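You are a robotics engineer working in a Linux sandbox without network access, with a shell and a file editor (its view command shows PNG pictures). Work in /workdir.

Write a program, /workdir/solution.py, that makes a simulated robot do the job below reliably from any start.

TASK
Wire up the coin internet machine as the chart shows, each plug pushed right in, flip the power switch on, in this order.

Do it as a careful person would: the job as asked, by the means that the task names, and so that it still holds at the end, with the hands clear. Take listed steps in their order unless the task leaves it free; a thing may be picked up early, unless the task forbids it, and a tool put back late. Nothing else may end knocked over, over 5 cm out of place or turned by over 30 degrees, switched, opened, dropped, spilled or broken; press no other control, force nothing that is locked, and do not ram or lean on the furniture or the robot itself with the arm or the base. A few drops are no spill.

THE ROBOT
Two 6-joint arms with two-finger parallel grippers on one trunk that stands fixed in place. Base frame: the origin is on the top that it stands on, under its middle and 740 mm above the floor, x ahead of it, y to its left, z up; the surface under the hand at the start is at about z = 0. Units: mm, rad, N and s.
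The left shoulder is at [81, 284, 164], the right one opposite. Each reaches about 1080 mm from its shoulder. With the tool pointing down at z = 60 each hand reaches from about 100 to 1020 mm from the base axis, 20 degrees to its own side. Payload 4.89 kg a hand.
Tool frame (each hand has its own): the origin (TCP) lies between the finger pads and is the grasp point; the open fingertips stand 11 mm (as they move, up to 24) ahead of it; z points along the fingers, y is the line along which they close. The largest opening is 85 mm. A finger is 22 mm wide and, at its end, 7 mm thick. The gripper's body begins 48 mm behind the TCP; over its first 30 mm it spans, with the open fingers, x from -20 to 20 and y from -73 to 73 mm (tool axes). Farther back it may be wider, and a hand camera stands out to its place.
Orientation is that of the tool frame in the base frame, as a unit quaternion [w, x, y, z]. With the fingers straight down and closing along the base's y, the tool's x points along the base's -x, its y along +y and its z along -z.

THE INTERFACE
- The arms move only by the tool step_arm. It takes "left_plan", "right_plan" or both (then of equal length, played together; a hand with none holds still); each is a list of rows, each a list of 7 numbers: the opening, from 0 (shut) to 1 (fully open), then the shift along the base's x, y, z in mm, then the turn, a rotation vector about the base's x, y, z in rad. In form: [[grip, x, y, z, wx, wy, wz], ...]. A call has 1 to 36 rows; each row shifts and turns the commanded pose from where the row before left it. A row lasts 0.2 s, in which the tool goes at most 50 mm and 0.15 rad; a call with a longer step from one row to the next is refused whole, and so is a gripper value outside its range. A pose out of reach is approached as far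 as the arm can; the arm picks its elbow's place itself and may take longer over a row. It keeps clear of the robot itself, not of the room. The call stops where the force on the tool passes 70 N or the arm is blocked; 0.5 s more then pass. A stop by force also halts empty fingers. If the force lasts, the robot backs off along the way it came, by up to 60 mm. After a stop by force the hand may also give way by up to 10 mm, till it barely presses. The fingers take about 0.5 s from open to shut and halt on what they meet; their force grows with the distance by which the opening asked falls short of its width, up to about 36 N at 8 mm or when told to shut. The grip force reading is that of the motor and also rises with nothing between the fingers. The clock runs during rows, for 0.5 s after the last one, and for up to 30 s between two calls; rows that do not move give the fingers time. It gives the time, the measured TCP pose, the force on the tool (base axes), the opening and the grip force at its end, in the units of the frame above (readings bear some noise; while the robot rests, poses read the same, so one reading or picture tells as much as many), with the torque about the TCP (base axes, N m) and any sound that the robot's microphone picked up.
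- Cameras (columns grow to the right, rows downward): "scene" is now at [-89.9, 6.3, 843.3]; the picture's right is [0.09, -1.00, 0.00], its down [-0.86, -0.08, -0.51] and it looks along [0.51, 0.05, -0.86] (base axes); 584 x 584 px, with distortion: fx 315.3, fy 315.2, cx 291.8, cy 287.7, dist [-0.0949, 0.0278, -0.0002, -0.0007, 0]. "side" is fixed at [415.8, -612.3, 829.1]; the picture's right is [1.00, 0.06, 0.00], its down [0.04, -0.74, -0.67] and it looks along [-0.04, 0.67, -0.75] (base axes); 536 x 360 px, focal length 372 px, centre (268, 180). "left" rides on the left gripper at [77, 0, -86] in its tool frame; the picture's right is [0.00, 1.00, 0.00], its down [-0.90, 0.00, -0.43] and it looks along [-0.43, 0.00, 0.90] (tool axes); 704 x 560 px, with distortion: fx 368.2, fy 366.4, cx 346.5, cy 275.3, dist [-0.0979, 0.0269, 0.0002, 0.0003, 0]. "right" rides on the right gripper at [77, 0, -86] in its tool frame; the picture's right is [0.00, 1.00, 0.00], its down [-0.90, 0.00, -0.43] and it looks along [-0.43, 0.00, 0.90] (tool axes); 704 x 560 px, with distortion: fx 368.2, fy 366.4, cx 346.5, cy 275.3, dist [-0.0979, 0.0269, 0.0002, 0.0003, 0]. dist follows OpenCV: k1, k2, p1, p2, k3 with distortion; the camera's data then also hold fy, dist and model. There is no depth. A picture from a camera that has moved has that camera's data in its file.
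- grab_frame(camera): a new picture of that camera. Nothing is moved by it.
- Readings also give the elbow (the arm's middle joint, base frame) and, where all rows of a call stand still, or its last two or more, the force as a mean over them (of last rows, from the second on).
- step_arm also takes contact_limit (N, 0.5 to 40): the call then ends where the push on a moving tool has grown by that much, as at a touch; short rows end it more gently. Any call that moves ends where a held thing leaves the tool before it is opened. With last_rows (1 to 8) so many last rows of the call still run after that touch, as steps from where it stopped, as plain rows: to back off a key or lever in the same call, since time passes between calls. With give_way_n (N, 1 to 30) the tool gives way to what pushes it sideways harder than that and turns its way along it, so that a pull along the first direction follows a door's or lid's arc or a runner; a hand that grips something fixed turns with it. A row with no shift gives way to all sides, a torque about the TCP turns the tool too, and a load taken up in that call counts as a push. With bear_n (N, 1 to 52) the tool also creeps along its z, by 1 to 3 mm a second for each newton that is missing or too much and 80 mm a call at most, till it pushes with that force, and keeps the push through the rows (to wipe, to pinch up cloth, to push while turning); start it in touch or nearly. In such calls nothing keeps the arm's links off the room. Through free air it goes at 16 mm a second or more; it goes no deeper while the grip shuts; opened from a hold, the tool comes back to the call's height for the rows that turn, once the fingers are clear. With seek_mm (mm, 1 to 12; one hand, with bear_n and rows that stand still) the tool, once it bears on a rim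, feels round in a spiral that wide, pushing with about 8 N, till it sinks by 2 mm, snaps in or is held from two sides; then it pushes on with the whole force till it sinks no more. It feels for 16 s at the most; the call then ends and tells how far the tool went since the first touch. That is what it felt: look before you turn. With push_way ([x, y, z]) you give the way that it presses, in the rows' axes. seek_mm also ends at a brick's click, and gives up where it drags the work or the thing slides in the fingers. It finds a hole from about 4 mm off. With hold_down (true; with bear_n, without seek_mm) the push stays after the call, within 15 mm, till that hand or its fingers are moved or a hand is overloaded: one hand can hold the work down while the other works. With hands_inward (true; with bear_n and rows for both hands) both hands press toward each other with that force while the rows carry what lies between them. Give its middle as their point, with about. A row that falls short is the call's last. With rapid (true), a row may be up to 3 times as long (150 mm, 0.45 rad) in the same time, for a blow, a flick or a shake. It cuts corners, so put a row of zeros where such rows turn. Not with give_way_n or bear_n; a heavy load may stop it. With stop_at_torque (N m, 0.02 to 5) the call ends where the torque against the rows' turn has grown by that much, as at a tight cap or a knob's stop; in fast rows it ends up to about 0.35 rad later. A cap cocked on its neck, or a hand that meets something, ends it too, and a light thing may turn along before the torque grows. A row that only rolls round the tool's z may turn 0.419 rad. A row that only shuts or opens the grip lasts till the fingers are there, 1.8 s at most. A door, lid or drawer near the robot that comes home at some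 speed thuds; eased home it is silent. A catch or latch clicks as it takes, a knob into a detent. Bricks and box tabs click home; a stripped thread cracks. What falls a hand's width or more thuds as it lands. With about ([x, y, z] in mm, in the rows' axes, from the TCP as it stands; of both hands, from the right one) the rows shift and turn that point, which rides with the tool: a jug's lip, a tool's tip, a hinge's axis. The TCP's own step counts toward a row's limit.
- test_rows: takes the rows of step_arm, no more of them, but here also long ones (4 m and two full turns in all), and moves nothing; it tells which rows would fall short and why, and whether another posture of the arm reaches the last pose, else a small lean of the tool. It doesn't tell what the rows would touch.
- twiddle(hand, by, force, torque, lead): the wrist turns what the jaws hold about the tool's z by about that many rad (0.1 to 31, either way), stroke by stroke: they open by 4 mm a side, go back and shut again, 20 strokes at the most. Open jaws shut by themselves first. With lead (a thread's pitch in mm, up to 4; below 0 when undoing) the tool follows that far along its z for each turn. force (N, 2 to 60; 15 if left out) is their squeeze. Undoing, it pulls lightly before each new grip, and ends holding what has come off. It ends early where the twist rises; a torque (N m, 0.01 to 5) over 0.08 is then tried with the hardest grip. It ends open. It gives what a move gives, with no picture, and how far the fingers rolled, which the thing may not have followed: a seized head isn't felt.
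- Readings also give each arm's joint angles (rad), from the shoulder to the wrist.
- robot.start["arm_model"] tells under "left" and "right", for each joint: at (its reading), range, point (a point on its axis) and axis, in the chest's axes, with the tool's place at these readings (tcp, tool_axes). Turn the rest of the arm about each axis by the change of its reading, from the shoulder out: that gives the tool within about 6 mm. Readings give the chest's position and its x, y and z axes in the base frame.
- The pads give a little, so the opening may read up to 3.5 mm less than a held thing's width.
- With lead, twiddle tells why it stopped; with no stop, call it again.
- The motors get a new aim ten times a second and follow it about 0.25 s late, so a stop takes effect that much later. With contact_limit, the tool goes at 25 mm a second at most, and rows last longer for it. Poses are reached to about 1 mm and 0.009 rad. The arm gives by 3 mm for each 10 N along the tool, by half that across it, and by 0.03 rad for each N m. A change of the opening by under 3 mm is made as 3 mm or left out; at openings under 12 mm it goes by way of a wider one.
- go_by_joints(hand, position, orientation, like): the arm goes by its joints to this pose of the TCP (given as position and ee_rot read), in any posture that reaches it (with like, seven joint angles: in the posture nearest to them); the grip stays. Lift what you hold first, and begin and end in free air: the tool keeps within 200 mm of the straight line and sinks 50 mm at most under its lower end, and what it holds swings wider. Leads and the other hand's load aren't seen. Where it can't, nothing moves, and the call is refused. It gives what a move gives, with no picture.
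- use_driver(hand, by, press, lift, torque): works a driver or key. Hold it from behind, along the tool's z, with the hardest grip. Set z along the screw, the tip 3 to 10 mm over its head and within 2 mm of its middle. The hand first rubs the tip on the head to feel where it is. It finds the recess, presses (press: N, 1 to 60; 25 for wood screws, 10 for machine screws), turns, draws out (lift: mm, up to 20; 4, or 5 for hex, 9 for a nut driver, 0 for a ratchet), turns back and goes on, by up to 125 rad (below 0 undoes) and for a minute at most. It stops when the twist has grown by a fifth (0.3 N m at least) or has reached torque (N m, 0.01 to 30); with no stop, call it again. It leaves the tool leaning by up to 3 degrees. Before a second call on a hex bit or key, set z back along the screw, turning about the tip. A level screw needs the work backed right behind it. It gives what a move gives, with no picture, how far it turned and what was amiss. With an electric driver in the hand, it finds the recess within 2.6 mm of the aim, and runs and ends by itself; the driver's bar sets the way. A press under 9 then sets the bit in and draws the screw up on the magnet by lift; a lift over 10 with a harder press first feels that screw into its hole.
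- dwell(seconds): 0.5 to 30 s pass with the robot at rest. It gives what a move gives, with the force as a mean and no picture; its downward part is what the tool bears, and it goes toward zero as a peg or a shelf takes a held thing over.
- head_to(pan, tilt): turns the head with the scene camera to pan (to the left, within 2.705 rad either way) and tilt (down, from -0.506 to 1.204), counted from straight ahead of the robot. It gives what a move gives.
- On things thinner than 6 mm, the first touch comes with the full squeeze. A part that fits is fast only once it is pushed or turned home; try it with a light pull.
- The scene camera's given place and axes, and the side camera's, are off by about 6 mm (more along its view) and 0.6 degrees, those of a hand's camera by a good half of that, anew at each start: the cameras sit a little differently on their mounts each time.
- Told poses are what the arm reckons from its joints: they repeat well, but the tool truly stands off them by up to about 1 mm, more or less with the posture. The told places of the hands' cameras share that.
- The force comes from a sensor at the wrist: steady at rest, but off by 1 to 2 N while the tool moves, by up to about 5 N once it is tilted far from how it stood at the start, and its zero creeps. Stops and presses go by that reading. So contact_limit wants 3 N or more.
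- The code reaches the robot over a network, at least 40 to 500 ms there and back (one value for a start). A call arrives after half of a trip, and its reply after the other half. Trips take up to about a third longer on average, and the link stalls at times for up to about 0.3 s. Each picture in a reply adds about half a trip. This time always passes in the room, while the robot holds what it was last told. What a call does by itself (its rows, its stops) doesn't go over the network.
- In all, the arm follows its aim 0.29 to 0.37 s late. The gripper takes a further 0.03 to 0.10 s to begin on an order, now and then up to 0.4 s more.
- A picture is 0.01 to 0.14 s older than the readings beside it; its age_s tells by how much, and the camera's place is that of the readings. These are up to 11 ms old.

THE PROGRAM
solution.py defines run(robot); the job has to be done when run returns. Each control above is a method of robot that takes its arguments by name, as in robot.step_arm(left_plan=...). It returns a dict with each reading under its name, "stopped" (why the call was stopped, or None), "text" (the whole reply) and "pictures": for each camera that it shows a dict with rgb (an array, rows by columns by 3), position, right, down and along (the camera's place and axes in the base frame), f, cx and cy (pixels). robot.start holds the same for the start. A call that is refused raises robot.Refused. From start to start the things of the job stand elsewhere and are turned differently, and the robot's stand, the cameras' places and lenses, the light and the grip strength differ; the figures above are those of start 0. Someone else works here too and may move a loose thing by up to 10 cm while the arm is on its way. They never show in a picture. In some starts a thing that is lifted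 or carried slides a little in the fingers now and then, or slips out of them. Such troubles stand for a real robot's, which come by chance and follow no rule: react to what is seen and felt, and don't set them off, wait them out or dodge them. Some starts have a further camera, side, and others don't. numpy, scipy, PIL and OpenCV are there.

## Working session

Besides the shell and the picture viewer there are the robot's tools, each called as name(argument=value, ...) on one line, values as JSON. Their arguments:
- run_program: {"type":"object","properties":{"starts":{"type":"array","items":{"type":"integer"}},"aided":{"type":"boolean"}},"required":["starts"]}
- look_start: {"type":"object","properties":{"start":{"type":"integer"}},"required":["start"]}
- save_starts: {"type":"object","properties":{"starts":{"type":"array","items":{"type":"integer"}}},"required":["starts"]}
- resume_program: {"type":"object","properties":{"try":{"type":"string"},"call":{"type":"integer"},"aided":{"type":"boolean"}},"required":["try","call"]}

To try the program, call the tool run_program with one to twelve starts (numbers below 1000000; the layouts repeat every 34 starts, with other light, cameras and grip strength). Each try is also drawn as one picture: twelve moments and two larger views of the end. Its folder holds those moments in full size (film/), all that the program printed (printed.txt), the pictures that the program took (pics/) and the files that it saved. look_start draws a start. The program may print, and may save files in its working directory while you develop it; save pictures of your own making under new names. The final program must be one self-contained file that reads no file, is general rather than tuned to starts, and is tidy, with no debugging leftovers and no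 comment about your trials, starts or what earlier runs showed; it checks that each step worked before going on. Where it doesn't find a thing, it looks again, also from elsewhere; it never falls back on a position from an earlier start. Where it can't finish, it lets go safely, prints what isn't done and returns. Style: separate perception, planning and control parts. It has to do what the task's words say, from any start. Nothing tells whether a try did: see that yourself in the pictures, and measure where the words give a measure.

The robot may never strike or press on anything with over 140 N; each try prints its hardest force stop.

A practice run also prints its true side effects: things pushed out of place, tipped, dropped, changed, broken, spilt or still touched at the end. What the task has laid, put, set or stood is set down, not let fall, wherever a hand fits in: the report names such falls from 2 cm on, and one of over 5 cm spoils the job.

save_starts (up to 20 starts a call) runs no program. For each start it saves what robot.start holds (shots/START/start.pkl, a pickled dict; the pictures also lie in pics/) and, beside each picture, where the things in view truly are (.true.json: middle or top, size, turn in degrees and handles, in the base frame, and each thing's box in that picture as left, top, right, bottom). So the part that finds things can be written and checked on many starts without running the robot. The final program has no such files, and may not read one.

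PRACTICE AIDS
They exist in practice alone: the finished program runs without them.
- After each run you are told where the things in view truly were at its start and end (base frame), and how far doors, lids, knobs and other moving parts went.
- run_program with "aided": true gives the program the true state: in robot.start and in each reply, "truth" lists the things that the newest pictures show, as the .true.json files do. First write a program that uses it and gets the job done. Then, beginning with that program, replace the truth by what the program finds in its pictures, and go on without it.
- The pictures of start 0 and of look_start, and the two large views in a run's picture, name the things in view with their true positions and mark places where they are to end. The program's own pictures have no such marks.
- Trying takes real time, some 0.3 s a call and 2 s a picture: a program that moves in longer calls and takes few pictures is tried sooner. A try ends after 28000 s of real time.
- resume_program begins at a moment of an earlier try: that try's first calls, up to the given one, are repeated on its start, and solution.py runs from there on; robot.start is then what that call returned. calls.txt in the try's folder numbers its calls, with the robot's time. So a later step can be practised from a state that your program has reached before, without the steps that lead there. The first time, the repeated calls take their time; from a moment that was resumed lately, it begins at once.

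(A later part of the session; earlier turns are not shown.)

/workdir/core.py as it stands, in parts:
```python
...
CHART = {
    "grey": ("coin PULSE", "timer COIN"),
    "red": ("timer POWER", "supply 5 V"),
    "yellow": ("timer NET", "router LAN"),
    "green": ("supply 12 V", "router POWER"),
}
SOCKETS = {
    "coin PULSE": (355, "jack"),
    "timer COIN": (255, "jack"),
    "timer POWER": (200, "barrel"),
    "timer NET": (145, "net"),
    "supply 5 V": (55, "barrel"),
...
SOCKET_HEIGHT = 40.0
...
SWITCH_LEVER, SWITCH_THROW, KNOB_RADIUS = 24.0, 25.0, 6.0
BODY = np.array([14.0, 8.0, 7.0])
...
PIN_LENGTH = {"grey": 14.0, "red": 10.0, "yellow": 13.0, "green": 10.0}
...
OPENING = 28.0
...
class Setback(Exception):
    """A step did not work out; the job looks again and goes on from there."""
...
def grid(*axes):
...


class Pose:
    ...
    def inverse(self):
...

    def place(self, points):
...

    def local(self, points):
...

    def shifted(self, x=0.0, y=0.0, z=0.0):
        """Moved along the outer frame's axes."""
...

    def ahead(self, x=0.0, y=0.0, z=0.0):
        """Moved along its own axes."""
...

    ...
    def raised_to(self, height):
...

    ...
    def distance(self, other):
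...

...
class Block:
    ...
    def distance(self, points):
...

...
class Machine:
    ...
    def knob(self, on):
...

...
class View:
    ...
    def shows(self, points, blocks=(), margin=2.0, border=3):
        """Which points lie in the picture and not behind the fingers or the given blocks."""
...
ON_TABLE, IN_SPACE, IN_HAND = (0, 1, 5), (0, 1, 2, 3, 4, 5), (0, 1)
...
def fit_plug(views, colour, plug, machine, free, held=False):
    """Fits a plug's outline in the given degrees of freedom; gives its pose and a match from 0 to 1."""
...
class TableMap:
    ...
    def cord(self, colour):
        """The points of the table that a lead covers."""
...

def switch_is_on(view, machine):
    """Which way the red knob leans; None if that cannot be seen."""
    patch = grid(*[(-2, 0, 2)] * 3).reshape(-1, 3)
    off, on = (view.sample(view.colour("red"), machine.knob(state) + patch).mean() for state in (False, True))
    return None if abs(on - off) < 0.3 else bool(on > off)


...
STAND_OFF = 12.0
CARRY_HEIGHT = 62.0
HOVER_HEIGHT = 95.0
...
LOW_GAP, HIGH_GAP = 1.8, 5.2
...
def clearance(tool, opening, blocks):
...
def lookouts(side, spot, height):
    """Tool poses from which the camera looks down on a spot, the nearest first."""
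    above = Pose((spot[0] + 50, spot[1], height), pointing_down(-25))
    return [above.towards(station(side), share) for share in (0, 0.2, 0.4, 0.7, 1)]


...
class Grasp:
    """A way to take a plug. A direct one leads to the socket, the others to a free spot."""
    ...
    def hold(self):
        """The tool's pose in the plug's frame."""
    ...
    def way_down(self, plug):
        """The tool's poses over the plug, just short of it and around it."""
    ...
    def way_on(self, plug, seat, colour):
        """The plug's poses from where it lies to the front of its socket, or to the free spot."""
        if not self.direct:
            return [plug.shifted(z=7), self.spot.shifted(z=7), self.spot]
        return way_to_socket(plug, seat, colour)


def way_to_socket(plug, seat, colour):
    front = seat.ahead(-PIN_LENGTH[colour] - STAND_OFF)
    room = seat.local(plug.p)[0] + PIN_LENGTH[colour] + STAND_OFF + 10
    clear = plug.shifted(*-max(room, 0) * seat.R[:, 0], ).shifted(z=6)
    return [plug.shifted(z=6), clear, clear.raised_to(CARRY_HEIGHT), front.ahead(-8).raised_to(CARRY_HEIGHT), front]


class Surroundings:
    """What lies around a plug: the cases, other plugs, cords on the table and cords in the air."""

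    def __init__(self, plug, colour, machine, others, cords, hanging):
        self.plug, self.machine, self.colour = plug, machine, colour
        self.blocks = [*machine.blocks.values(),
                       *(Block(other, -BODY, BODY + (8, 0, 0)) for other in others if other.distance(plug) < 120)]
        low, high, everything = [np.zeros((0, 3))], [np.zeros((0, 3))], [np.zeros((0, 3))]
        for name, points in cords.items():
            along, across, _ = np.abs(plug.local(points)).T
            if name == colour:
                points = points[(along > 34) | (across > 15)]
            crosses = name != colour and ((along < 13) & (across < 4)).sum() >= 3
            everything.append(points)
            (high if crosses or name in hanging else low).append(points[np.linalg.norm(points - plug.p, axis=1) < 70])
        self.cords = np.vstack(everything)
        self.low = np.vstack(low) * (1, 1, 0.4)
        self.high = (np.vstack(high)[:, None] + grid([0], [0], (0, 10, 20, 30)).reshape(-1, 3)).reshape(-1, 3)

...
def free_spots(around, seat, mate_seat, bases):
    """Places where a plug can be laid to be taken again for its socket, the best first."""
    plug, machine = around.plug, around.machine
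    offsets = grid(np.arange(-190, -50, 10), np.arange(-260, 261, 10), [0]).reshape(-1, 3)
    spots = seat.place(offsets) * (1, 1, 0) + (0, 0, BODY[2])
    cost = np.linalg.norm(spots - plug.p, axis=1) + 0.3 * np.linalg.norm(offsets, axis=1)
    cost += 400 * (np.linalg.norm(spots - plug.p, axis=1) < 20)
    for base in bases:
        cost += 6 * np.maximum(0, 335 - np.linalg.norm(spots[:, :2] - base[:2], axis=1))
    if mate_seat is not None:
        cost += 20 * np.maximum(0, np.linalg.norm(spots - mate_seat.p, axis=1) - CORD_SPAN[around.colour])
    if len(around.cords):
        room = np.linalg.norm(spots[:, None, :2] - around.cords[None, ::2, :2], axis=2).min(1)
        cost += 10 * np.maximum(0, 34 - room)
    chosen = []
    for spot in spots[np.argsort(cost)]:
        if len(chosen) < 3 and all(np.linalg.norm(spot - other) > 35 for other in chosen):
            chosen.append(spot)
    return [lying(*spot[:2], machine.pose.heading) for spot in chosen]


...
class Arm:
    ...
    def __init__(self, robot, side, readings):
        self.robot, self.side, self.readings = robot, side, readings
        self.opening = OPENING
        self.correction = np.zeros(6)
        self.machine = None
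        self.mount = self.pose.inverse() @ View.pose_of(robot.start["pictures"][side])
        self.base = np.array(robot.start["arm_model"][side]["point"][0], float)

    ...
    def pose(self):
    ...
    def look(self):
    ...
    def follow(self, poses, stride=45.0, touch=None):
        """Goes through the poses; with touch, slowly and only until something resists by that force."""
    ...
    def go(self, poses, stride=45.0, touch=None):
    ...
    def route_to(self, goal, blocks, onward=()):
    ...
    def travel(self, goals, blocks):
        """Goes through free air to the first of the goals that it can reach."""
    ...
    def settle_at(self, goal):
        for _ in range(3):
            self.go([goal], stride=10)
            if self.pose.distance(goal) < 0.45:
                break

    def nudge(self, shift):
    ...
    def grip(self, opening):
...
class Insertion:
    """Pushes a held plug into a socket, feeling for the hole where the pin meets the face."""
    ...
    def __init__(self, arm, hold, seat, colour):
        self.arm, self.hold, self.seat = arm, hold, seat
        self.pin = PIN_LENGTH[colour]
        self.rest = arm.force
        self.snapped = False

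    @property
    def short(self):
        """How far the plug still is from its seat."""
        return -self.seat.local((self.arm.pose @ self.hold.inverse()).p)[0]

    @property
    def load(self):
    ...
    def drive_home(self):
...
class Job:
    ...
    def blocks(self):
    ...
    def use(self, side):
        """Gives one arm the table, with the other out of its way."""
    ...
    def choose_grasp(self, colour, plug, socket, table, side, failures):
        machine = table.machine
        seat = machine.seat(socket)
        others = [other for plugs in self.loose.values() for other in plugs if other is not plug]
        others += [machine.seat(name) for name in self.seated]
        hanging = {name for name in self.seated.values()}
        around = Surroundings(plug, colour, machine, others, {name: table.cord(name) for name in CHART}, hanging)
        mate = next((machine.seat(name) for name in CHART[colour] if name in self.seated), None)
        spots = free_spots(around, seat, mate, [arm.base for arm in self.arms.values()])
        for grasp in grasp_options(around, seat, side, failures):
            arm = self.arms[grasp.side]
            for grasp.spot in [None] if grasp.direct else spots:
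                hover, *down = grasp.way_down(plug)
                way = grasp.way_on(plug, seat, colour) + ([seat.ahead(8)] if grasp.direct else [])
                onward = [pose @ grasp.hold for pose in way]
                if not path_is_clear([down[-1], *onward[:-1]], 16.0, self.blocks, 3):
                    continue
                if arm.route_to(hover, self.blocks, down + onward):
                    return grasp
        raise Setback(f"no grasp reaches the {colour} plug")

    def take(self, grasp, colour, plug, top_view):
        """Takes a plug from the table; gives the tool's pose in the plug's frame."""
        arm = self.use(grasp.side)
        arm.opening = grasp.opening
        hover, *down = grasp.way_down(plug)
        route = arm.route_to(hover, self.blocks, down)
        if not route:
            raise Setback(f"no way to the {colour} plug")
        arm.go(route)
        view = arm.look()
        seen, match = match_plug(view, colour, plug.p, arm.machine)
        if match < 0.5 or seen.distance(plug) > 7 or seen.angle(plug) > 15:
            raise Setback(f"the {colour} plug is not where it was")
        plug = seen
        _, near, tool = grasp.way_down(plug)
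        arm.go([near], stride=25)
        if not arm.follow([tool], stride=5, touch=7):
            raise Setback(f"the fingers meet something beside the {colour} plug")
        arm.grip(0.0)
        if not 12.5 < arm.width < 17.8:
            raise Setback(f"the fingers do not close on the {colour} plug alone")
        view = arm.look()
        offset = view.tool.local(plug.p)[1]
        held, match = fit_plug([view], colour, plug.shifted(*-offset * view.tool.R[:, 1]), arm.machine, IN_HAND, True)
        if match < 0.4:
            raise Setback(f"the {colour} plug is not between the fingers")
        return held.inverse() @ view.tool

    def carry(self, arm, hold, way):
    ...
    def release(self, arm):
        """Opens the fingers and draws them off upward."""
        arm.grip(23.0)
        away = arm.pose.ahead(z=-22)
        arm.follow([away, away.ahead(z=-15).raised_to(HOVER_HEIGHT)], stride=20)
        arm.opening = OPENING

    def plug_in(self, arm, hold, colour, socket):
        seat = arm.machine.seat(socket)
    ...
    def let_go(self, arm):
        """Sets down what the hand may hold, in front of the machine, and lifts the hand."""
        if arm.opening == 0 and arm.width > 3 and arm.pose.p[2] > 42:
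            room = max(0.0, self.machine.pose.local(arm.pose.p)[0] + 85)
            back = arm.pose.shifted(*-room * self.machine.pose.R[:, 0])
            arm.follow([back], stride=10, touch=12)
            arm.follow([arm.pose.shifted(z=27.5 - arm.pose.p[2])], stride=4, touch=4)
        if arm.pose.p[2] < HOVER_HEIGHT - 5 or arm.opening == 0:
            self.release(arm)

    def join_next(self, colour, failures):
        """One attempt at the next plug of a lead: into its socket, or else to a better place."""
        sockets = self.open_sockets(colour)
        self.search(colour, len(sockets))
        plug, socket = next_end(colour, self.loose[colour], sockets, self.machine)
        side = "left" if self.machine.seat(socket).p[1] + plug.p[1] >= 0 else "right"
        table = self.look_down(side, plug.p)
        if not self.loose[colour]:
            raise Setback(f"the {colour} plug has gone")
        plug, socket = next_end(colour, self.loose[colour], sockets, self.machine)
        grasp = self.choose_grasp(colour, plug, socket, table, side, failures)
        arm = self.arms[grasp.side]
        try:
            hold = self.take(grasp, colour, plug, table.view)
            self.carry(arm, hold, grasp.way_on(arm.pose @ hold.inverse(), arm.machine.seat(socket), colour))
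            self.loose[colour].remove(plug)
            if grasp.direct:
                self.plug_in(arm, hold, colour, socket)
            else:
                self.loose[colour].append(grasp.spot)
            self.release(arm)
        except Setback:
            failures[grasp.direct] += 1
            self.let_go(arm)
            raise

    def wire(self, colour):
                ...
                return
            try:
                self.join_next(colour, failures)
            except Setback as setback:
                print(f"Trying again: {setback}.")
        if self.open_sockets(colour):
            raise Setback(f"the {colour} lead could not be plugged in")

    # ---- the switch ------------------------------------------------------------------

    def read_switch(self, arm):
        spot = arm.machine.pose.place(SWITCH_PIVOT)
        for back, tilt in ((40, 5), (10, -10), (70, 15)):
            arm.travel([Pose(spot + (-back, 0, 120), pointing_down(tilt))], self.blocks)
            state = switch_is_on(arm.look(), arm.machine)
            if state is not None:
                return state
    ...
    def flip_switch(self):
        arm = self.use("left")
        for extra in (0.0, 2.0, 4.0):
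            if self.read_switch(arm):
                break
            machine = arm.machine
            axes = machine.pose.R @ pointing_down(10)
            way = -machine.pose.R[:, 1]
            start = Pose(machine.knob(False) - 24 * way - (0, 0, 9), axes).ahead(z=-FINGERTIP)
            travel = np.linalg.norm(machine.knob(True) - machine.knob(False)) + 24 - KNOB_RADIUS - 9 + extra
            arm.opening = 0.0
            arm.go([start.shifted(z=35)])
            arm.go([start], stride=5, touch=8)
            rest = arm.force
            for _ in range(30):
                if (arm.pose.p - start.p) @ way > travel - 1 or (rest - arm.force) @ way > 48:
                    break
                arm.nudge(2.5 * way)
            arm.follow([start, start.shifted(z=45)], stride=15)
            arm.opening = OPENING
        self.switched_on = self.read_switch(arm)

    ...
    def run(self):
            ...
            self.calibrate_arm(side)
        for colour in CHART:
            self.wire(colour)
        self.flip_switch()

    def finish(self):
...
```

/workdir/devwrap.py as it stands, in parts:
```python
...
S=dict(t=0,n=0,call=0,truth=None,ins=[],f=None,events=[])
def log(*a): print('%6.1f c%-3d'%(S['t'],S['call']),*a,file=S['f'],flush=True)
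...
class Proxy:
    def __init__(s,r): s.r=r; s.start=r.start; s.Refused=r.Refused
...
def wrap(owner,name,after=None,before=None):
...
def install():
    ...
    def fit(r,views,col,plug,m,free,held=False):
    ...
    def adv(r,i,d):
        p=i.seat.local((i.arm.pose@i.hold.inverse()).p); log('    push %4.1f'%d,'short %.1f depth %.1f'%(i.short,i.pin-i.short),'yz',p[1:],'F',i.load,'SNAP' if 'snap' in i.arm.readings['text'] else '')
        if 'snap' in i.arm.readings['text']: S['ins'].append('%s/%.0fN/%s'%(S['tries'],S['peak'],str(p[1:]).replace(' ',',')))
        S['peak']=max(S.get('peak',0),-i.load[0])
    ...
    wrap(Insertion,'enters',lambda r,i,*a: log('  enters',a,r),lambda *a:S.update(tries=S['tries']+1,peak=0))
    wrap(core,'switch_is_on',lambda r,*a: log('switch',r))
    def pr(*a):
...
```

View /workdir/tmp/a.png

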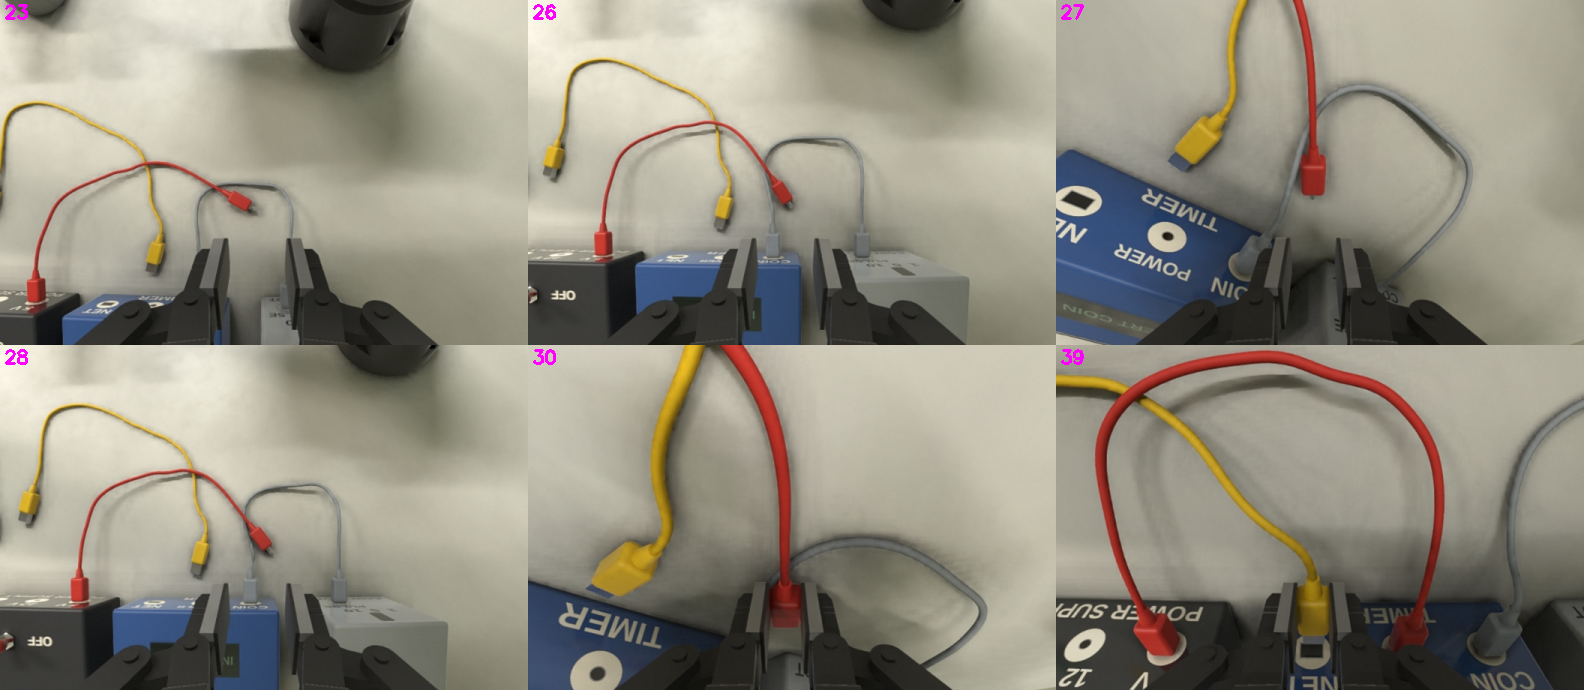

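```bash
cd /workdir; grep -A22 "c173   hole" runs/008_start0/log.txt | grep push; python - <<'E'
s=open('core.py').read()
def rep(a,b,n=1):
    global s
    assert s.count(a)>=1,a
    s=s.replace(a,b)
rep("above = Pose((spot[0] + 50, spot[1], height)","above = Pose((spot[0] + 68, spot[1], height)")
rep('''            return [plug.shifted(z=7), self.spot.shifted(z=7), self.spot]
        return way_to_socket(plug, seat, colour)


def way_to_socket(plug, seat, colour):
    front = seat.ahead(-PIN_LENGTH[colour] - STAND_OFF)
    room = seat.local(plug.p)[0] + PIN_LENGTH[colour] + STAND_OFF + 10
    clear = plug.shifted(*-max(room, 0) * seat.R[:, 0], ).shifted(z=6)
    return [plug.shifted(z=6), clear, clear.raised_to(CARRY_HEIGHT), front.ahead(-8).raised_to(CARRY_HEIGHT), front]
''','''            return [*way_up(plug, seat), self.spot.raised_to(CARRY_HEIGHT), self.spot.shifted(z=1)]
        front = seat.ahead(-PIN_LENGTH[colour] - STAND_OFF)
        return [*way_up(plug, seat), front.ahead(-8).raised_to(CARRY_HEIGHT), front]


def way_up(plug, seat):
    """Off the table, out from under the row of sockets and up over the cords."""
    off = plug.shifted(z=6)
    out = off.shifted(*-max(seat.local(plug.p)[0] + 40, 0) * seat.R[:, 0])
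    return [off, out, out.raised_to(CARRY_HEIGHT)]
''')
rep('''    def __init__(self, plug, colour, machine, others, cords, hanging):
        self.plug, self.machine, self.colour = plug, machine, colour
''','''    def __init__(self, plug, colour, table, loose, seated):
        self.plug, self.colour, self.table = plug, colour, table
        self.machine = machine = table.machine
        others = [other for other in loose if other is not plug] + [machine.seat(name) for name in seated]
        cords = {name: table.cord(name) for name in CHART}
        for socket, name in seated.items():
            stiff_end = machine.seat(socket).place(grid(np.arange(-70, 10, 2), [0], [BODY[2] - SOCKET_HEIGHT]))
            cords[name] = np.vstack([cords[name], stiff_end.reshape(-1, 3)])
        hanging = set(seated.values())
''')
rep('''    cost += 400 * (np.linalg.norm(spots - plug.p, axis=1) < 20)
''','''    cost += 400 * (np.linalg.norm(spots - plug.p, axis=1) < 20)
    cost += 200 * ~around.table.view.shows(spots, machine.blocks.values(), margin=8, border=20)
''')
rep("cost += 10 * np.maximum(0, 34 - room)","cost += 14 * np.maximum(0, 38 - room)")
rep('''        others = [other for plugs in self.loose.values() for other in plugs if other is not plug]
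        others += [machine.seat(name) for name in self.seated]
        hanging = {name for name in self.seated.values()}
        around = Surroundings(plug, colour, machine, others, {name: table.cord(name) for name in CHART}, hanging)
''','''        around = Surroundings(plug, colour, table, sum(self.loose.values(), []), self.seated)
''')
rep('''        for _ in range(3):
            self.go([goal], stride=10)
            if self.pose.distance(goal) < 0.45:
                break
''','''        self.go([goal], stride=10)
        if self.pose.distance(goal) > 0.6:
            self.go([goal], stride=10)
''')
rep('''        if not arm.follow([tool], stride=5, touch=7):
            raise Setback(f"the fingers meet something beside the {colour} plug")
''','''        if not arm.follow([tool], stride=4, touch=6):
            if arm.pose.distance(tool) > 4.5:
                raise Setback(f"the fingers meet something beside the {colour} plug")
            arm.follow([arm.pose.ahead(z=-1)])
''')
# put back
rep('''        if arm.opening == 0 and arm.width > 3 and arm.pose.p[2] > 42:
            room = max(0.0, self.machine.pose.local(arm.pose.p)[0] + 85)
            back = arm.pose.shifted(*-room * self.machine.pose.R[:, 0])
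            arm.follow([back], stride=10, touch=12)
            arm.follow([arm.pose.shifted(z=27.5 - arm.pose.p[2])], stride=4, touch=4)
        if arm.pose.p[2] < HOVER_HEIGHT - 5 or arm.opening == 0:
            self.release(arm)
''','''        if arm.opening == 0 and arm.width > 3 and arm.way_back:
            *way, down = arm.way_back
            if arm.pose.p[2] > down.p[2] + 12:
                arm.follow([arm.pose.shifted(*-8 * self.machine.pose.R[:, 0]).raised_to(way[0].p[2]), *way], 20, 12)
            arm.follow([arm.pose.shifted(z=down.p[2] + 0.5 - arm.pose.p[2])], stride=3, touch=4)
        if arm.pose.p[2] < HOVER_HEIGHT - 5 or arm.opening == 0:
            self.release(arm)
''')
rep('"""Sets down what the hand may hold, in front of the machine, and lifts the hand."""','"""Lays what the hand may hold back where it came from, and lifts the hand."""')
rep('''        arm.opening = OPENING

    def plug_in''','''        arm.opening, arm.way_back = OPENING, None

    def plug_in''')
rep('''        self.machine = None
        self.mount =''','''        self.machine = None
        self.way_back = None
        self.mount =''')
rep('''            self.carry(arm, hold, grasp.way_on(arm.pose @ hold.inverse(), arm.machine.seat(socket), colour))
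''','''            way = grasp.way_on(arm.pose @ hold.inverse(), arm.machine.seat(socket), colour)
            arm.way_back = [*(pose @ hold for pose in way[2::-1]), arm.pose]
            self.carry(arm, hold, way)
''')
rep('''            travel = np.linalg.norm(machine.knob(True) - machine.knob(False)) + 24 - KNOB_RADIUS - 9 + extra
''','''            travel = np.linalg.norm(machine.knob(True) - machine.knob(False)) + 24 - KNOB_RADIUS - 14.5 + extra
''')
rep('''            rest = arm.force
            for _ in range(30):
                if (arm.pose.p - start.p) @ way > travel - 1 or (rest - arm.force) @ way > 48:
                    break
                arm.nudge(2.5 * way)
            arm.follow([start, start.shifted(z=45)], stride=15)
            arm.opening = OPENING
        self.switched_on = self.read_switch(arm)
''','''            rest, clicked = arm.force, False
            for _ in range(20):
                gone, force = (arm.pose.p - start.p) @ way, (rest - arm.force) @ way
                if gone > travel - 1 or force > (12 if clicked and gone > travel - 5 else 50):
                    break
                arm.nudge(3.5 * way)
                clicked |= "click" in arm.readings["text"]
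            arm.follow([start, start.shifted(z=45)], stride=15)
            arm.opening = OPENING
        self.switched_on = self.read_switch(arm)
''')
rep('''        for extra in (0.0, 2.0, 4.0):
            if self.read_switch(arm):
                break
''','''        for extra in (0.0, 2.0, 4.0):
            if self.read_switch(arm):
                self.switched_on = True
                return
''')
# final check
rep('''def switch_is_on(''','''def seat_gap(view, colour, seat, machine):
    """How far a plug stands out of its seat; None if it is not there."""
    fits = [fit_plug([view], colour, seat.ahead(-out), machine, IN_HAND) for out in (0, 7)]
    plug, match = max(fits, key=lambda fit: fit[1])
    x, y, _ = seat.local(plug.p)
    return -x if match > 0.5 and abs(y) < 4 and -x < PIN_LENGTH[colour] else None


def switch_is_on(''')
rep('''    # ---- the switch ---''','''    # ---- the check of all plugs ------------------------------------------------------

    def measure_gaps(self):
        """Looks down on the sockets, two at a time; gives how far each plug stands out beyond the others."""
        names = sorted(self.seated, key=lambda name: SOCKETS[name][0])
        gaps = {}
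        for side, half in (("right", names[:4]), ("left", names[4:])):
            arm = self.use(side)
            for pair in (half[:2], half[2:]):
                middle = np.mean([arm.machine.seat(name).p for name in pair], axis=0)
                for shift in (-45, -75):
                    if all(gaps.get(name) is not None for name in pair):
                        break
                    arm.travel(lookouts(side, middle + (shift, 0, 0), 205), self.blocks)
                    view = arm.look()
                    for name in pair:
                        if gaps.get(name) is None:
                            gaps[name] = seat_gap(view, self.seated[name], arm.machine.seat(name), arm.machine)
            usual = np.clip(np.median([gaps[name] for name in half if gaps[name] is not None] or [0]), -3, 1.5)
            gaps.update({name: gaps[name] - usual for name in half if gaps[name] is not None})
        return gaps

    def push_again(self, socket, gap):
        """Takes hold of a plug that stands out of its socket and pushes it home."""
        side = "left" if self.machine.seat(socket).p[1] >= 0 else "right"
        arm = self.use(side)
        seat = arm.machine.seat(socket)
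        for lean in (15, 10, 5):
            grasp = Grasp(side, True, lean, -4, LOW_GAP, OPENING)
            hover, *down = grasp.way_down(seat.ahead(-gap))
            route = arm.route_to(hover, self.blocks, [*down, seat.ahead(8) @ grasp.hold])
            if route and clearance(seat @ grasp.hold, OPENING, self.blocks) > 1.5:
                arm.go(route)
                if arm.follow(down, stride=5, touch=6):
                    arm.grip(0.0)
                    Insertion(arm, grasp.hold, seat, self.seated[socket]).drive_home()
                return self.release(arm)

    def all_seated(self):
        """Checks every plug; one that stands out is pushed again, one that has come out counts as loose."""
        gaps = self.measure_gaps()
        for socket, gap in gaps.items():
            if gap is None:
                del self.seated[socket]
            elif gap > 1.8:
                self.push_again(socket, gap)
        return all(gap is not None and gap <= 1.8 for gap in gaps.values())

    # ---- the switch ---''')
rep('''        for colour in CHART:
            self.wire(colour)
        self.flip_switch()
''','''        for _ in range(4):
            for colour in CHART:
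                self.wire(colour)
            if self.all_seated():
                return self.flip_switch()
        raise Setback("not every plug stays right in")
''')
open('core.py','w').write(s)
s=open('devwrap.py').read()
rep("    wrap(core,'switch_is_on'","""    wrap(core,'seat_gap',lambda r,v,c,seat,m: log('gap',c,seat.p[1].round(),r and round(r,1)))
    wrap(Job,'push_again',None,lambda j,s,g: S['events'].append('repush '+s))
    def nudge(r,a,d):
        if a.width<3: log('    nudge',a.pose.p,a.force)
    wrap(Arm,'nudge',nudge)
    wrap(core,'switch_is_on'""")
rep("""str(p[1:]).replace(' ',',')""","""'%.1f,%.1f'%tuple(p[1:])""")
open('devwrap.py','w').write(s)
E
python -c "import core"
```

```text
 262.1 c177     push  4.5 short 9.0 depth 1.0 yz [-0.3 -0.4] F [-1.9 -1.6 -1.2] 
 263.7 c178     push  1.8 short 7.8 depth 2.2 yz [-0.4 -0.5] F [-4.4 -1.1 -0.1] 
 265.2 c179     push  1.8 short 6.5 depth 3.5 yz [-0.2 -0.4] F [-7.8 -1.2 -2.1] 
 266.8 c180     push  1.8 short 6.0 depth 4.0 yz [-0.3 -0.5] F [-11.2  -0.8   0.4] 
 268.3 c181     push  1.8 short 4.7 depth 5.3 yz [-0.4 -0.4] F [-14.8  -0.9   1.1] 
 269.9 c182     push  2.0 short 4.2 depth 5.8 yz [-0.4 -0.4] F [-17.9  -0.6   1.9] 
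 271.5 c183     push  2.0 short 3.6 depth 6.4 yz [-0.4 -0.2] F [-22.   -0.9   3.5] 
 273.0 c184     push  2.0 short 0.5 depth 9.5 yz [-0.3 -0. ] F [-18.3  -0.9   0.4] SNAP
 274.6 c185     push  2.0 short -0.9 depth 10.9 yz [-0.5 -0.1] F [-19.4   1.5   0.4] 
```

run_program(starts=[2,4,7,9,12,14,25,27], aided=true)

```text
start 2: the program ran to its end; ended at 948 s after 654 calls; force stops 0; side effects: none; picture: runs/009_start2/film.png
truly, at the start (base frame, mm): grey lead middle [254.0, 438.0, 3.0]; grey plug middle [368.0, 441.0, 7.0], turned -124.0 degrees; grey plug middle [295.0, 333.0, 7.0], turned -124.0 degrees; red lead middle [289.0, 259.0, 6.0]; red plug middle [390.0, 335.0, 7.0], turned -98.0 degrees; red plug middle [370.0, 197.0, 7.0], turned -98.0 degrees; yellow lead middle [260.0, -36.0, 3.0]; yellow plug middle [364.0, 84.0, 7.0], turned -90.0 degrees; yellow plug middle [363.0, -156.0, 7.0], turned -90.0 degrees; green lead middle [178.0, -231.0, 3.0]; green plug middle [313.0, -212.0, 7.0], turned -126.0 degrees; green plug middle [201.0, -366.0, 7.0], turned -126.0 degrees; power switch middle [463.0, -57.0, 100.0], turned to -25.0 degrees (shut -25.0, open 25.0); wiring chart middle [676.0, 4.0, 163.0], turned -90.0 degrees
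truly, at the end (base frame, mm): grey lead middle [246.0, 124.0, 9.0]; grey plug middle [349.0, 187.0, 7.0], turned 126.0 degrees; grey plug middle [283.0, 76.0, 10.0], turned 47.0 degrees; red lead middle [316.0, 173.0, 4.0]; red plug middle [377.0, 272.0, 7.0], turned -75.0 degrees; red plug middle [393.0, 194.0, 7.0], turned -46.0 degrees; yellow lead middle [260.0, -36.0, 3.0]; yellow plug middle [364.0, 84.0, 7.0], turned -90.0 degrees; yellow plug middle [363.0, -156.0, 7.0], turned -90.0 degrees; green lead middle [178.0, -231.0, 3.0]; green plug middle [313.0, -212.0, 7.0], turned -126.0 degrees; green plug middle [201.0, -366.0, 7.0], turned -126.0 degrees; power switch middle [463.0, -57.0, 100.0], turned to -25.0 degrees (shut -25.0, open 25.0)
truly, parts that move: power switch turns from -25 (shut) to 25 (open) degrees: -25 at the start, -25 to -25 on the way, -25 at the end
t=947 real=1310 reloc-grey | the grey plug does not go into timer COIN. | the grey plug does not go into timer COIN. | reloc-grey | reloc-grey | reloc-grey | reloc-grey | reloc-grey | reloc-grey | reloc-grey | reloc-grey | reloc-grey | reloc-grey | reloc-grey | reloc-grey | reloc-grey | Stopping: the grey lead could not be plugged in. | Not done: grey plug into coin PULSE, grey plug into timer COIN, red plug into timer POWER, red plug into supply 5 V, yellow plug into timer NET, yellow plug into router LAN, green plug into supply 12 V, green plug into router POWER, power switch on

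start 4: the program ran to its end; ended at 504 s after 383 calls; force stops 0; side effects: none; picture: runs/009_start4/film.png
truly, at the start (base frame, mm): grey lead middle [270.0, 299.0, 3.0]; grey plug middle [381.0, 323.0, 7.0], turned -112.0 degrees; grey plug middle [332.0, 203.0, 7.0], turned -112.0 degrees; red lead middle [196.0, 33.0, 4.0]; red plug middle [269.0, 123.0, 7.0], turned -76.0 degrees; red plug middle [303.0, -13.0, 7.0], turned -77.0 degrees; yellow lead middle [267.0, 29.0, 3.0]; yellow plug middle [375.0, 145.0, 7.0], turned -92.0 degrees; yellow plug middle [367.0, -95.0, 7.0], turned -92.0 degrees; green lead middle [318.0, -365.0, 3.0]; green plug middle [350.0, -232.0, 7.0], turned -58.0 degrees; green plug middle [452.0, -393.0, 7.0], turned -58.0 degrees; power switch middle [463.0, -57.0, 100.0], turned to -25.0 degrees (shut -25.0, open 25.0); wiring chart middle [671.0, 32.0, 163.0], turned -88.0 degrees
truly, at the end (base frame, mm): grey lead middle [324.0, 240.0, 24.0]; grey plug middle [416.0, 290.0, 40.0], turned -90.0 degrees; grey plug middle [416.0, 190.0, 40.0], turned -90.0 degrees; red lead middle [320.0, 32.0, 16.0]; red plug middle [380.0, 21.0, 12.0], turned -150.0 degrees; red plug middle [414.0, -10.0, 40.0], turned -90.0 degrees; yellow lead middle [290.0, -90.0, 10.0]; yellow plug middle [361.0, 49.0, 7.0], turned -83.0 degrees; yellow plug middle [415.0, -210.0, 40.0], turned -90.0 degrees; green lead middle [318.0, -365.0, 3.0]; green plug middle [350.0, -232.0, 7.0], turned -58.0 degrees; green plug middle [452.0, -393.0, 7.0], turned -58.0 degrees; power switch middle [463.0, -57.0, 100.0], turned to -25.0 degrees (shut -25.0, open 25.0)
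truly, parts that move: power switch turns from -25 (shut) to 25 (open) degrees: -25 at the start, -25 to -25 on the way, -25 at the end
t=504 real=797 he fingers meet something beside the yellow plug. | reloc-yellow | the fingers meet something beside the yellow plug. | the fingers meet something beside the yellow plug. | reloc-yellow | the fingers meet something beside the yellow plug. | reloc-yellow | reloc-yellow | the fingers meet something beside the yellow plug. | reloc-yellow | the fingers meet something beside the yellow plug. | the yellow plug has slid in the fingers. | Stopping: the yellow lead could not be plugged in. | Not done: yellow plug into timer NET, green plug into supply 12 V, green plug into router POWER, power switch on

start 7: the program ran to its end; ended at 42 s after 37 calls; force stops 0; side effects: none; picture: runs/009_start7/film.png
truly, at the start (base frame, mm): grey lead middle [137.0, 216.0, 3.0]; grey plug middle [201.0, 311.0, 7.0], turned -69.0 degrees; grey plug middle [247.0, 189.0, 7.0], turned -69.0 degrees; red lead middle [167.0, 52.0, 3.0]; red plug middle [258.0, 123.0, 7.0], turned -89.0 degrees; red plug middle [260.0, -17.0, 7.0], turned -89.0 degrees; yellow lead middle [245.0, 61.0, 3.0]; yellow plug middle [351.0, 179.0, 7.0], turned -91.0 degrees; yellow plug middle [347.0, -61.0, 7.0], turned -91.0 degrees; green lead middle [175.0, -208.0, 3.0]; green plug middle [281.0, -122.0, 7.0], turned -95.0 degrees; green plug middle [263.0, -311.0, 7.0], turned -95.0 degrees; power switch middle [463.0, -57.0, 100.0], turned to -25.0 degrees (shut -25.0, open 25.0); wiring chart middle [667.0, 20.0, 163.0], turned -90.0 degrees
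truly, at the end (base frame, mm): grey lead middle [137.0, 216.0, 3.0]; grey plug middle [201.0, 311.0, 7.0], turned -69.0 degrees; grey plug middle [247.0, 189.0, 7.0], turned -69.0 degrees; red lead middle [167.0, 52.0, 3.0]; red plug middle [258.0, 123.0, 7.0], turned -89.0 degrees; red plug middle [260.0, -17.0, 7.0], turned -89.0 degrees; yellow lead middle [245.0, 61.0, 3.0]; yellow plug middle [351.0, 179.0, 7.0], turned -91.0 degrees; yellow plug middle [347.0, -61.0, 7.0], turned -91.0 degrees; green lead middle [175.0, -208.0, 3.0]; green plug middle [281.0, -122.0, 7.0], turned -95.0 degrees; green plug middle [263.0, -311.0, 7.0], turned -95.0 degrees; power switch middle [463.0, -57.0, 100.0], turned to -25.0 degrees (shut -25.0, open 25.0)
truly, parts that move: power switch turns from -25 (shut) to 25 (open) degrees: -25 at the start, -25 to -25 on the way, -25 at the end
t=42 real=40 Stopping: the sockets are not in sight. | Not done: grey plug into coin PULSE, grey plug into timer COIN, red plug into timer POWER, red plug into supply 5 V, yellow plug into timer NET, yellow plug into router LAN, green plug into supply 12 V, green plug into router POWER, power switch on

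start 9: the program ran to its end; ended at 101 s after 81 calls; force stops 0; side effects: none; picture: runs/009_start9/film.png
truly, at the start (base frame, mm): grey lead middle [263.0, 219.0, 3.0]; grey plug middle [316.0, 305.0, 7.0], turned -59.0 degrees; grey plug middle [383.0, 194.0, 7.0], turned -59.0 degrees; red lead middle [133.0, 134.0, 3.0]; red plug middle [243.0, 168.0, 7.0], turned -110.0 degrees; red plug middle [195.0, 37.0, 7.0], turned -110.0 degrees; yellow lead middle [219.0, -115.0, 3.0]; yellow plug middle [326.0, 2.0, 7.0], turned -92.0 degrees; yellow plug middle [319.0, -238.0, 7.0], turned -92.0 degrees; green lead middle [273.0, -419.0, 3.0]; green plug middle [310.0, -288.0, 7.0], turned -60.0 degrees; green plug middle [406.0, -452.0, 7.0], turned -60.0 degrees; power switch middle [413.0, -107.0, 100.0], turned to -25.0 degrees (shut -25.0, open 25.0); wiring chart middle [617.0, -30.0, 163.0], turned -90.0 degrees
truly, at the end (base frame, mm): grey lead middle [263.0, 219.0, 3.0]; grey plug middle [316.0, 305.0, 7.0], turned -59.0 degrees; grey plug middle [383.0, 194.0, 7.0], turned -59.0 degrees; red lead middle [133.0, 134.0, 3.0]; red plug middle [243.0, 168.0, 7.0], turned -110.0 degrees; red plug middle [195.0, 37.0, 7.0], turned -110.0 degrees; yellow lead middle [219.0, -115.0, 3.0]; yellow plug middle [326.0, 2.0, 7.0], turned -92.0 degrees; yellow plug middle [319.0, -238.0, 7.0], turned -92.0 degrees; green lead middle [273.0, -419.0, 3.0]; green plug middle [310.0, -288.0, 7.0], turned -60.0 degrees; green plug middle [406.0, -452.0, 7.0], turned -60.0 degrees; power switch middle [413.0, -107.0, 100.0], turned to -25.0 degrees (shut -25.0, open 25.0)
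truly, parts that move: power switch turns from -25 (shut) to 25 (open) degrees: -25 at the start, -25 to -25 on the way, -25 at the end
t=100 real=101 asp reaches the grey plug. | no grasp reaches the grey plug. | no grasp reaches the grey plug. | no grasp reaches the grey plug. | no grasp reaches the grey plug. | no grasp reaches the grey plug. | no grasp reaches the grey plug. | no grasp reaches the grey plug. | no grasp reaches the grey plug. | Stopping: the grey lead could not be plugged in. | Not done: grey plug into coin PULSE, grey plug into timer COIN, red plug into timer POWER, red plug into supply 5 V, yellow plug into timer NET, yellow plug into router LAN, green plug into supply 12 V, green plug into router POWER, power switch on

start 12: the program ran to its end; ended at 691 s after 499 calls; force stops 0; side effects: none; picture: runs/009_start12/film.png
truly, at the start (base frame, mm): grey lead middle [222.0, 395.0, 3.0]; grey plug middle [334.0, 415.0, 7.0], turned -115.0 degrees; grey plug middle [279.0, 297.0, 7.0], turned -115.0 degrees; red lead middle [246.0, 27.0, 4.0]; red plug middle [305.0, 127.0, 7.0], turned -68.0 degrees; red plug middle [358.0, -4.0, 7.0], turned -67.0 degrees; yellow lead middle [241.0, 68.0, 3.0]; yellow plug middle [377.0, 154.0, 7.0], turned -102.0 degrees; yellow plug middle [307.0, -74.0, 7.0], turned -108.0 degrees; green lead middle [324.0, -443.0, 3.0]; green plug middle [348.0, -309.0, 7.0], turned -54.0 degrees; green plug middle [459.0, -463.0, 7.0], turned -54.0 degrees; power switch middle [463.0, -57.0, 100.0], turned to -25.0 degrees (shut -25.0, open 25.0); wiring chart middle [674.0, 27.0, 163.0], turned -88.0 degrees
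truly, at the end (base frame, mm): grey lead middle [250.0, 265.0, 3.0]; grey plug middle [327.0, 351.0, 7.0], turned -80.0 degrees; grey plug middle [355.0, 204.0, 7.0], turned -90.0 degrees; red lead middle [246.0, 27.0, 4.0]; red plug middle [305.0, 127.0, 7.0], turned -68.0 degrees; red plug middle [358.0, -4.0, 7.0], turned -67.0 degrees; yellow lead middle [241.0, 68.0, 3.0]; yellow plug middle [377.0, 154.0, 7.0], turned -102.0 degrees; yellow plug middle [307.0, -74.0, 7.0], turned -108.0 degrees; green lead middle [324.0, -443.0, 3.0]; green plug middle [348.0, -309.0, 7.0], turned -54.0 degrees; green plug middle [459.0, -463.0, 7.0], turned -54.0 degrees; power switch middle [463.0, -57.0, 100.0], turned to -25.0 degrees (shut -25.0, open 25.0)
truly, parts that move: power switch turns from -25 (shut) to 25 (open) degrees: -25 at the start, -25 to -25 on the way, -25 at the end
t=690 real=837 no way to the grey plug. | reloc-grey | the grey plug does not go into timer COIN. | reloc-grey | reloc-grey | reloc-grey | reloc-grey | reloc-grey | reloc-grey | reloc-grey | reloc-grey | reloc-grey | reloc-grey | reloc-grey | reloc-grey | reloc-grey | Stopping: the grey lead could not be plugged in. | Not done: grey plug into coin PULSE, grey plug into timer COIN, red plug into timer POWER, red plug into supply 5 V, yellow plug into timer NET, yellow plug into router LAN, green plug into supply 12 V, green plug into router POWER, power switch on

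start 14: the program ran to its end; ended at 990 s after 735 calls; force stops 0; side effects: none; picture: runs/009_start14/film.png
truly, at the start (base frame, mm): grey lead middle [203.0, 297.0, 4.0]; grey plug middle [309.0, 336.0, 7.0], turned -105.0 degrees; grey plug middle [276.0, 210.0, 7.0], turned -105.0 degrees; red lead middle [211.0, 206.0, 3.0]; red plug middle [304.0, 274.0, 7.0], turned -91.0 degrees; red plug middle [302.0, 134.0, 7.0], turned -91.0 degrees; yellow lead middle [209.0, -55.0, 3.0]; yellow plug middle [297.0, 77.0, 7.0], turned -83.0 degrees; yellow plug middle [328.0, -161.0, 7.0], turned -83.0 degrees; green lead middle [131.0, -196.0, 4.0]; green plug middle [262.0, -150.0, 7.0], turned -114.0 degrees; green plug middle [179.0, -322.0, 7.0], turned -114.0 degrees; power switch middle [463.0, -57.0, 100.0], turned to -25.0 degrees (shut -25.0, open 25.0); wiring chart middle [665.0, 78.0, 163.0], turned -90.0 degrees
truly, at the end (base frame, mm): grey lead middle [245.0, 239.0, 4.0]; grey plug middle [319.0, 319.0, 7.0], turned -78.0 degrees; grey plug middle [355.0, 194.0, 7.0], turned -83.0 degrees; red lead middle [211.0, 206.0, 3.0]; red plug middle [304.0, 274.0, 7.0], turned -90.0 degrees; red plug middle [302.0, 134.0, 7.0], turned -91.0 degrees; yellow lead middle [209.0, -55.0, 3.0]; yellow plug middle [297.0, 77.0, 7.0], turned -83.0 degrees; yellow plug middle [328.0, -161.0, 7.0], turned -83.0 degrees; green lead middle [131.0, -196.0, 4.0]; green plug middle [262.0, -150.0, 7.0], turned -114.0 degrees; green plug middle [179.0, -322.0, 7.0], turned -114.0 degrees; power switch middle [463.0, -57.0, 100.0], turned to -25.0 degrees (shut -25.0, open 25.0)
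truly, parts that move: power switch turns from -25 (shut) to 25 (open) degrees: -25 at the start, -25 to -25 on the way, -25 at the end
t=990 real=1300 imer COIN. | reloc-grey | reloc-grey | reloc-grey | reloc-grey | reloc-grey | the grey plug is not where it was. | reloc-grey | reloc-grey | reloc-grey | reloc-grey | reloc-grey | the grey plug is not where it was. | the grey plug does not go into timer COIN. | reloc-grey | reloc-grey | reloc-grey | Stopping: the grey lead could not be plugged in. | Not done: grey plug into coin PULSE, grey plug into timer COIN, red plug into timer POWER, red plug into supply 5 V, yellow plug into timer NET, yellow plug into router LAN, green plug into supply 12 V, green plug into router POWER, power switch on

start 25: the program ran to its end; ended at 37 s after 37 calls; force stops 0; side effects: none; picture: runs/009_start25/film.png
truly, at the start (base frame, mm): grey lead middle [291.0, 259.0, 3.0]; grey plug middle [386.0, 321.0, 7.0], turned -92.0 degrees; grey plug middle [381.0, 191.0, 7.0], turned -92.0 degrees; red lead middle [193.0, 97.0, 4.0]; red plug middle [287.0, 164.0, 7.0], turned -92.0 degrees; red plug middle [282.0, 24.0, 7.0], turned -92.0 degrees; yellow lead middle [241.0, 70.0, 3.0]; yellow plug middle [378.0, 151.0, 7.0], turned -108.0 degrees; yellow plug middle [303.0, -77.0, 7.0], turned -108.0 degrees; green lead middle [346.0, -382.0, 3.0]; green plug middle [374.0, -249.0, 7.0], turned -56.0 degrees; green plug middle [480.0, -406.0, 7.0], turned -56.0 degrees; power switch middle [463.0, -57.0, 100.0], turned to -25.0 degrees (shut -25.0, open 25.0); wiring chart middle [672.0, 6.0, 163.0], turned -90.0 degrees
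truly, at the end (base frame, mm): grey lead middle [291.0, 259.0, 3.0]; grey plug middle [386.0, 321.0, 7.0], turned -92.0 degrees; grey plug middle [381.0, 191.0, 7.0], turned -92.0 degrees; red lead middle [193.0, 97.0, 4.0]; red plug middle [287.0, 164.0, 7.0], turned -92.0 degrees; red plug middle [282.0, 24.0, 7.0], turned -92.0 degrees; yellow lead middle [241.0, 70.0, 3.0]; yellow plug middle [378.0, 151.0, 7.0], turned -108.0 degrees; yellow plug middle [303.0, -77.0, 7.0], turned -108.0 degrees; green lead middle [346.0, -382.0, 3.0]; green plug middle [374.0, -249.0, 7.0], turned -56.0 degrees; green plug middle [480.0, -406.0, 7.0], turned -56.0 degrees; power switch middle [463.0, -57.0, 100.0], turned to -25.0 degrees (shut -25.0, open 25.0)
truly, parts that move: power switch turns from -25 (shut) to 25 (open) degrees: -25 at the start, -25 to -25 on the way, -25 at the end
t=37 real=38 Stopping: the sockets are not in sight. | Not done: grey plug into coin PULSE, grey plug into timer COIN, red plug into timer POWER, red plug into supply 5 V, yellow plug into timer NET, yellow plug into router LAN, green plug into supply 12 V, green plug into router POWER, power switch on

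start 27: the program ran to its end; ended at 503 s after 419 calls; force stops 0; side effects: none; picture: runs/009_start27/film.png
truly, at the start (base frame, mm): grey lead middle [182.0, 247.0, 3.0]; grey plug middle [262.0, 328.0, 7.0], turned -80.0 degrees; grey plug middle [285.0, 200.0, 7.0], turned -80.0 degrees; red lead middle [160.0, 60.0, 3.0]; red plug middle [227.0, 155.0, 7.0], turned -72.0 degrees; red plug middle [269.0, 21.0, 7.0], turned -72.0 degrees; yellow lead middle [274.0, 48.0, 3.0]; yellow plug middle [371.0, 172.0, 7.0], turned -87.0 degrees; yellow plug middle [383.0, -67.0, 7.0], turned -87.0 degrees; green lead middle [122.0, -147.0, 3.0]; green plug middle [256.0, -123.0, 7.0], turned -124.0 degrees; green plug middle [150.0, -280.0, 7.0], turned -124.0 degrees; power switch middle [463.0, -57.0, 100.0], turned to -25.0 degrees (shut -25.0, open 25.0); wiring chart middle [667.0, 20.0, 163.0], turned -90.0 degrees
truly, at the end (base frame, mm): grey lead middle [324.0, 239.0, 23.0]; grey plug middle [416.0, 290.0, 40.0], turned -90.0 degrees; grey plug middle [416.0, 190.0, 40.0], turned -90.0 degrees; red lead middle [328.0, 68.0, 18.0]; red plug middle [413.0, 135.0, 39.0], turned -91.0 degrees; red plug middle [414.0, -10.0, 40.0], turned -90.0 degrees; yellow lead middle [322.0, -63.0, 17.0]; yellow plug middle [372.0, 119.0, 45.0], turned -53.0 degrees; yellow plug middle [415.0, -210.0, 40.0], turned -91.0 degrees; green lead middle [122.0, -147.0, 3.0]; green plug middle [256.0, -123.0, 7.0], turned -124.0 degrees; green plug middle [150.0, -280.0, 7.0], turned -124.0 degrees; power switch middle [463.0, -57.0, 100.0], turned to -25.0 degrees (shut -25.0, open 25.0)
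truly, parts that move: power switch turns from -25 (shut) to 25 (open) degrees: -25 at the start, -25 to -25 on the way, -25 at the end
t=503 real=682 t was. | the yellow plug is not where it was. | reloc-yellow | the yellow plug is not where it was. | reloc-yellow | the yellow plug is not where it was. | the yellow plug is not where it was. | reloc-yellow | the yellow plug is not where it was. | reloc-yellow | the yellow plug is not where it was. | the yellow plug is not where it was. | reloc-yellow | the yellow plug is not where it was. | the yellow plug is not where it was. | Stopping: the yellow lead could not be plugged in. | Not done: yellow plug into timer NET, green plug into supply 12 V, green plug into router POWER, power switch on
```

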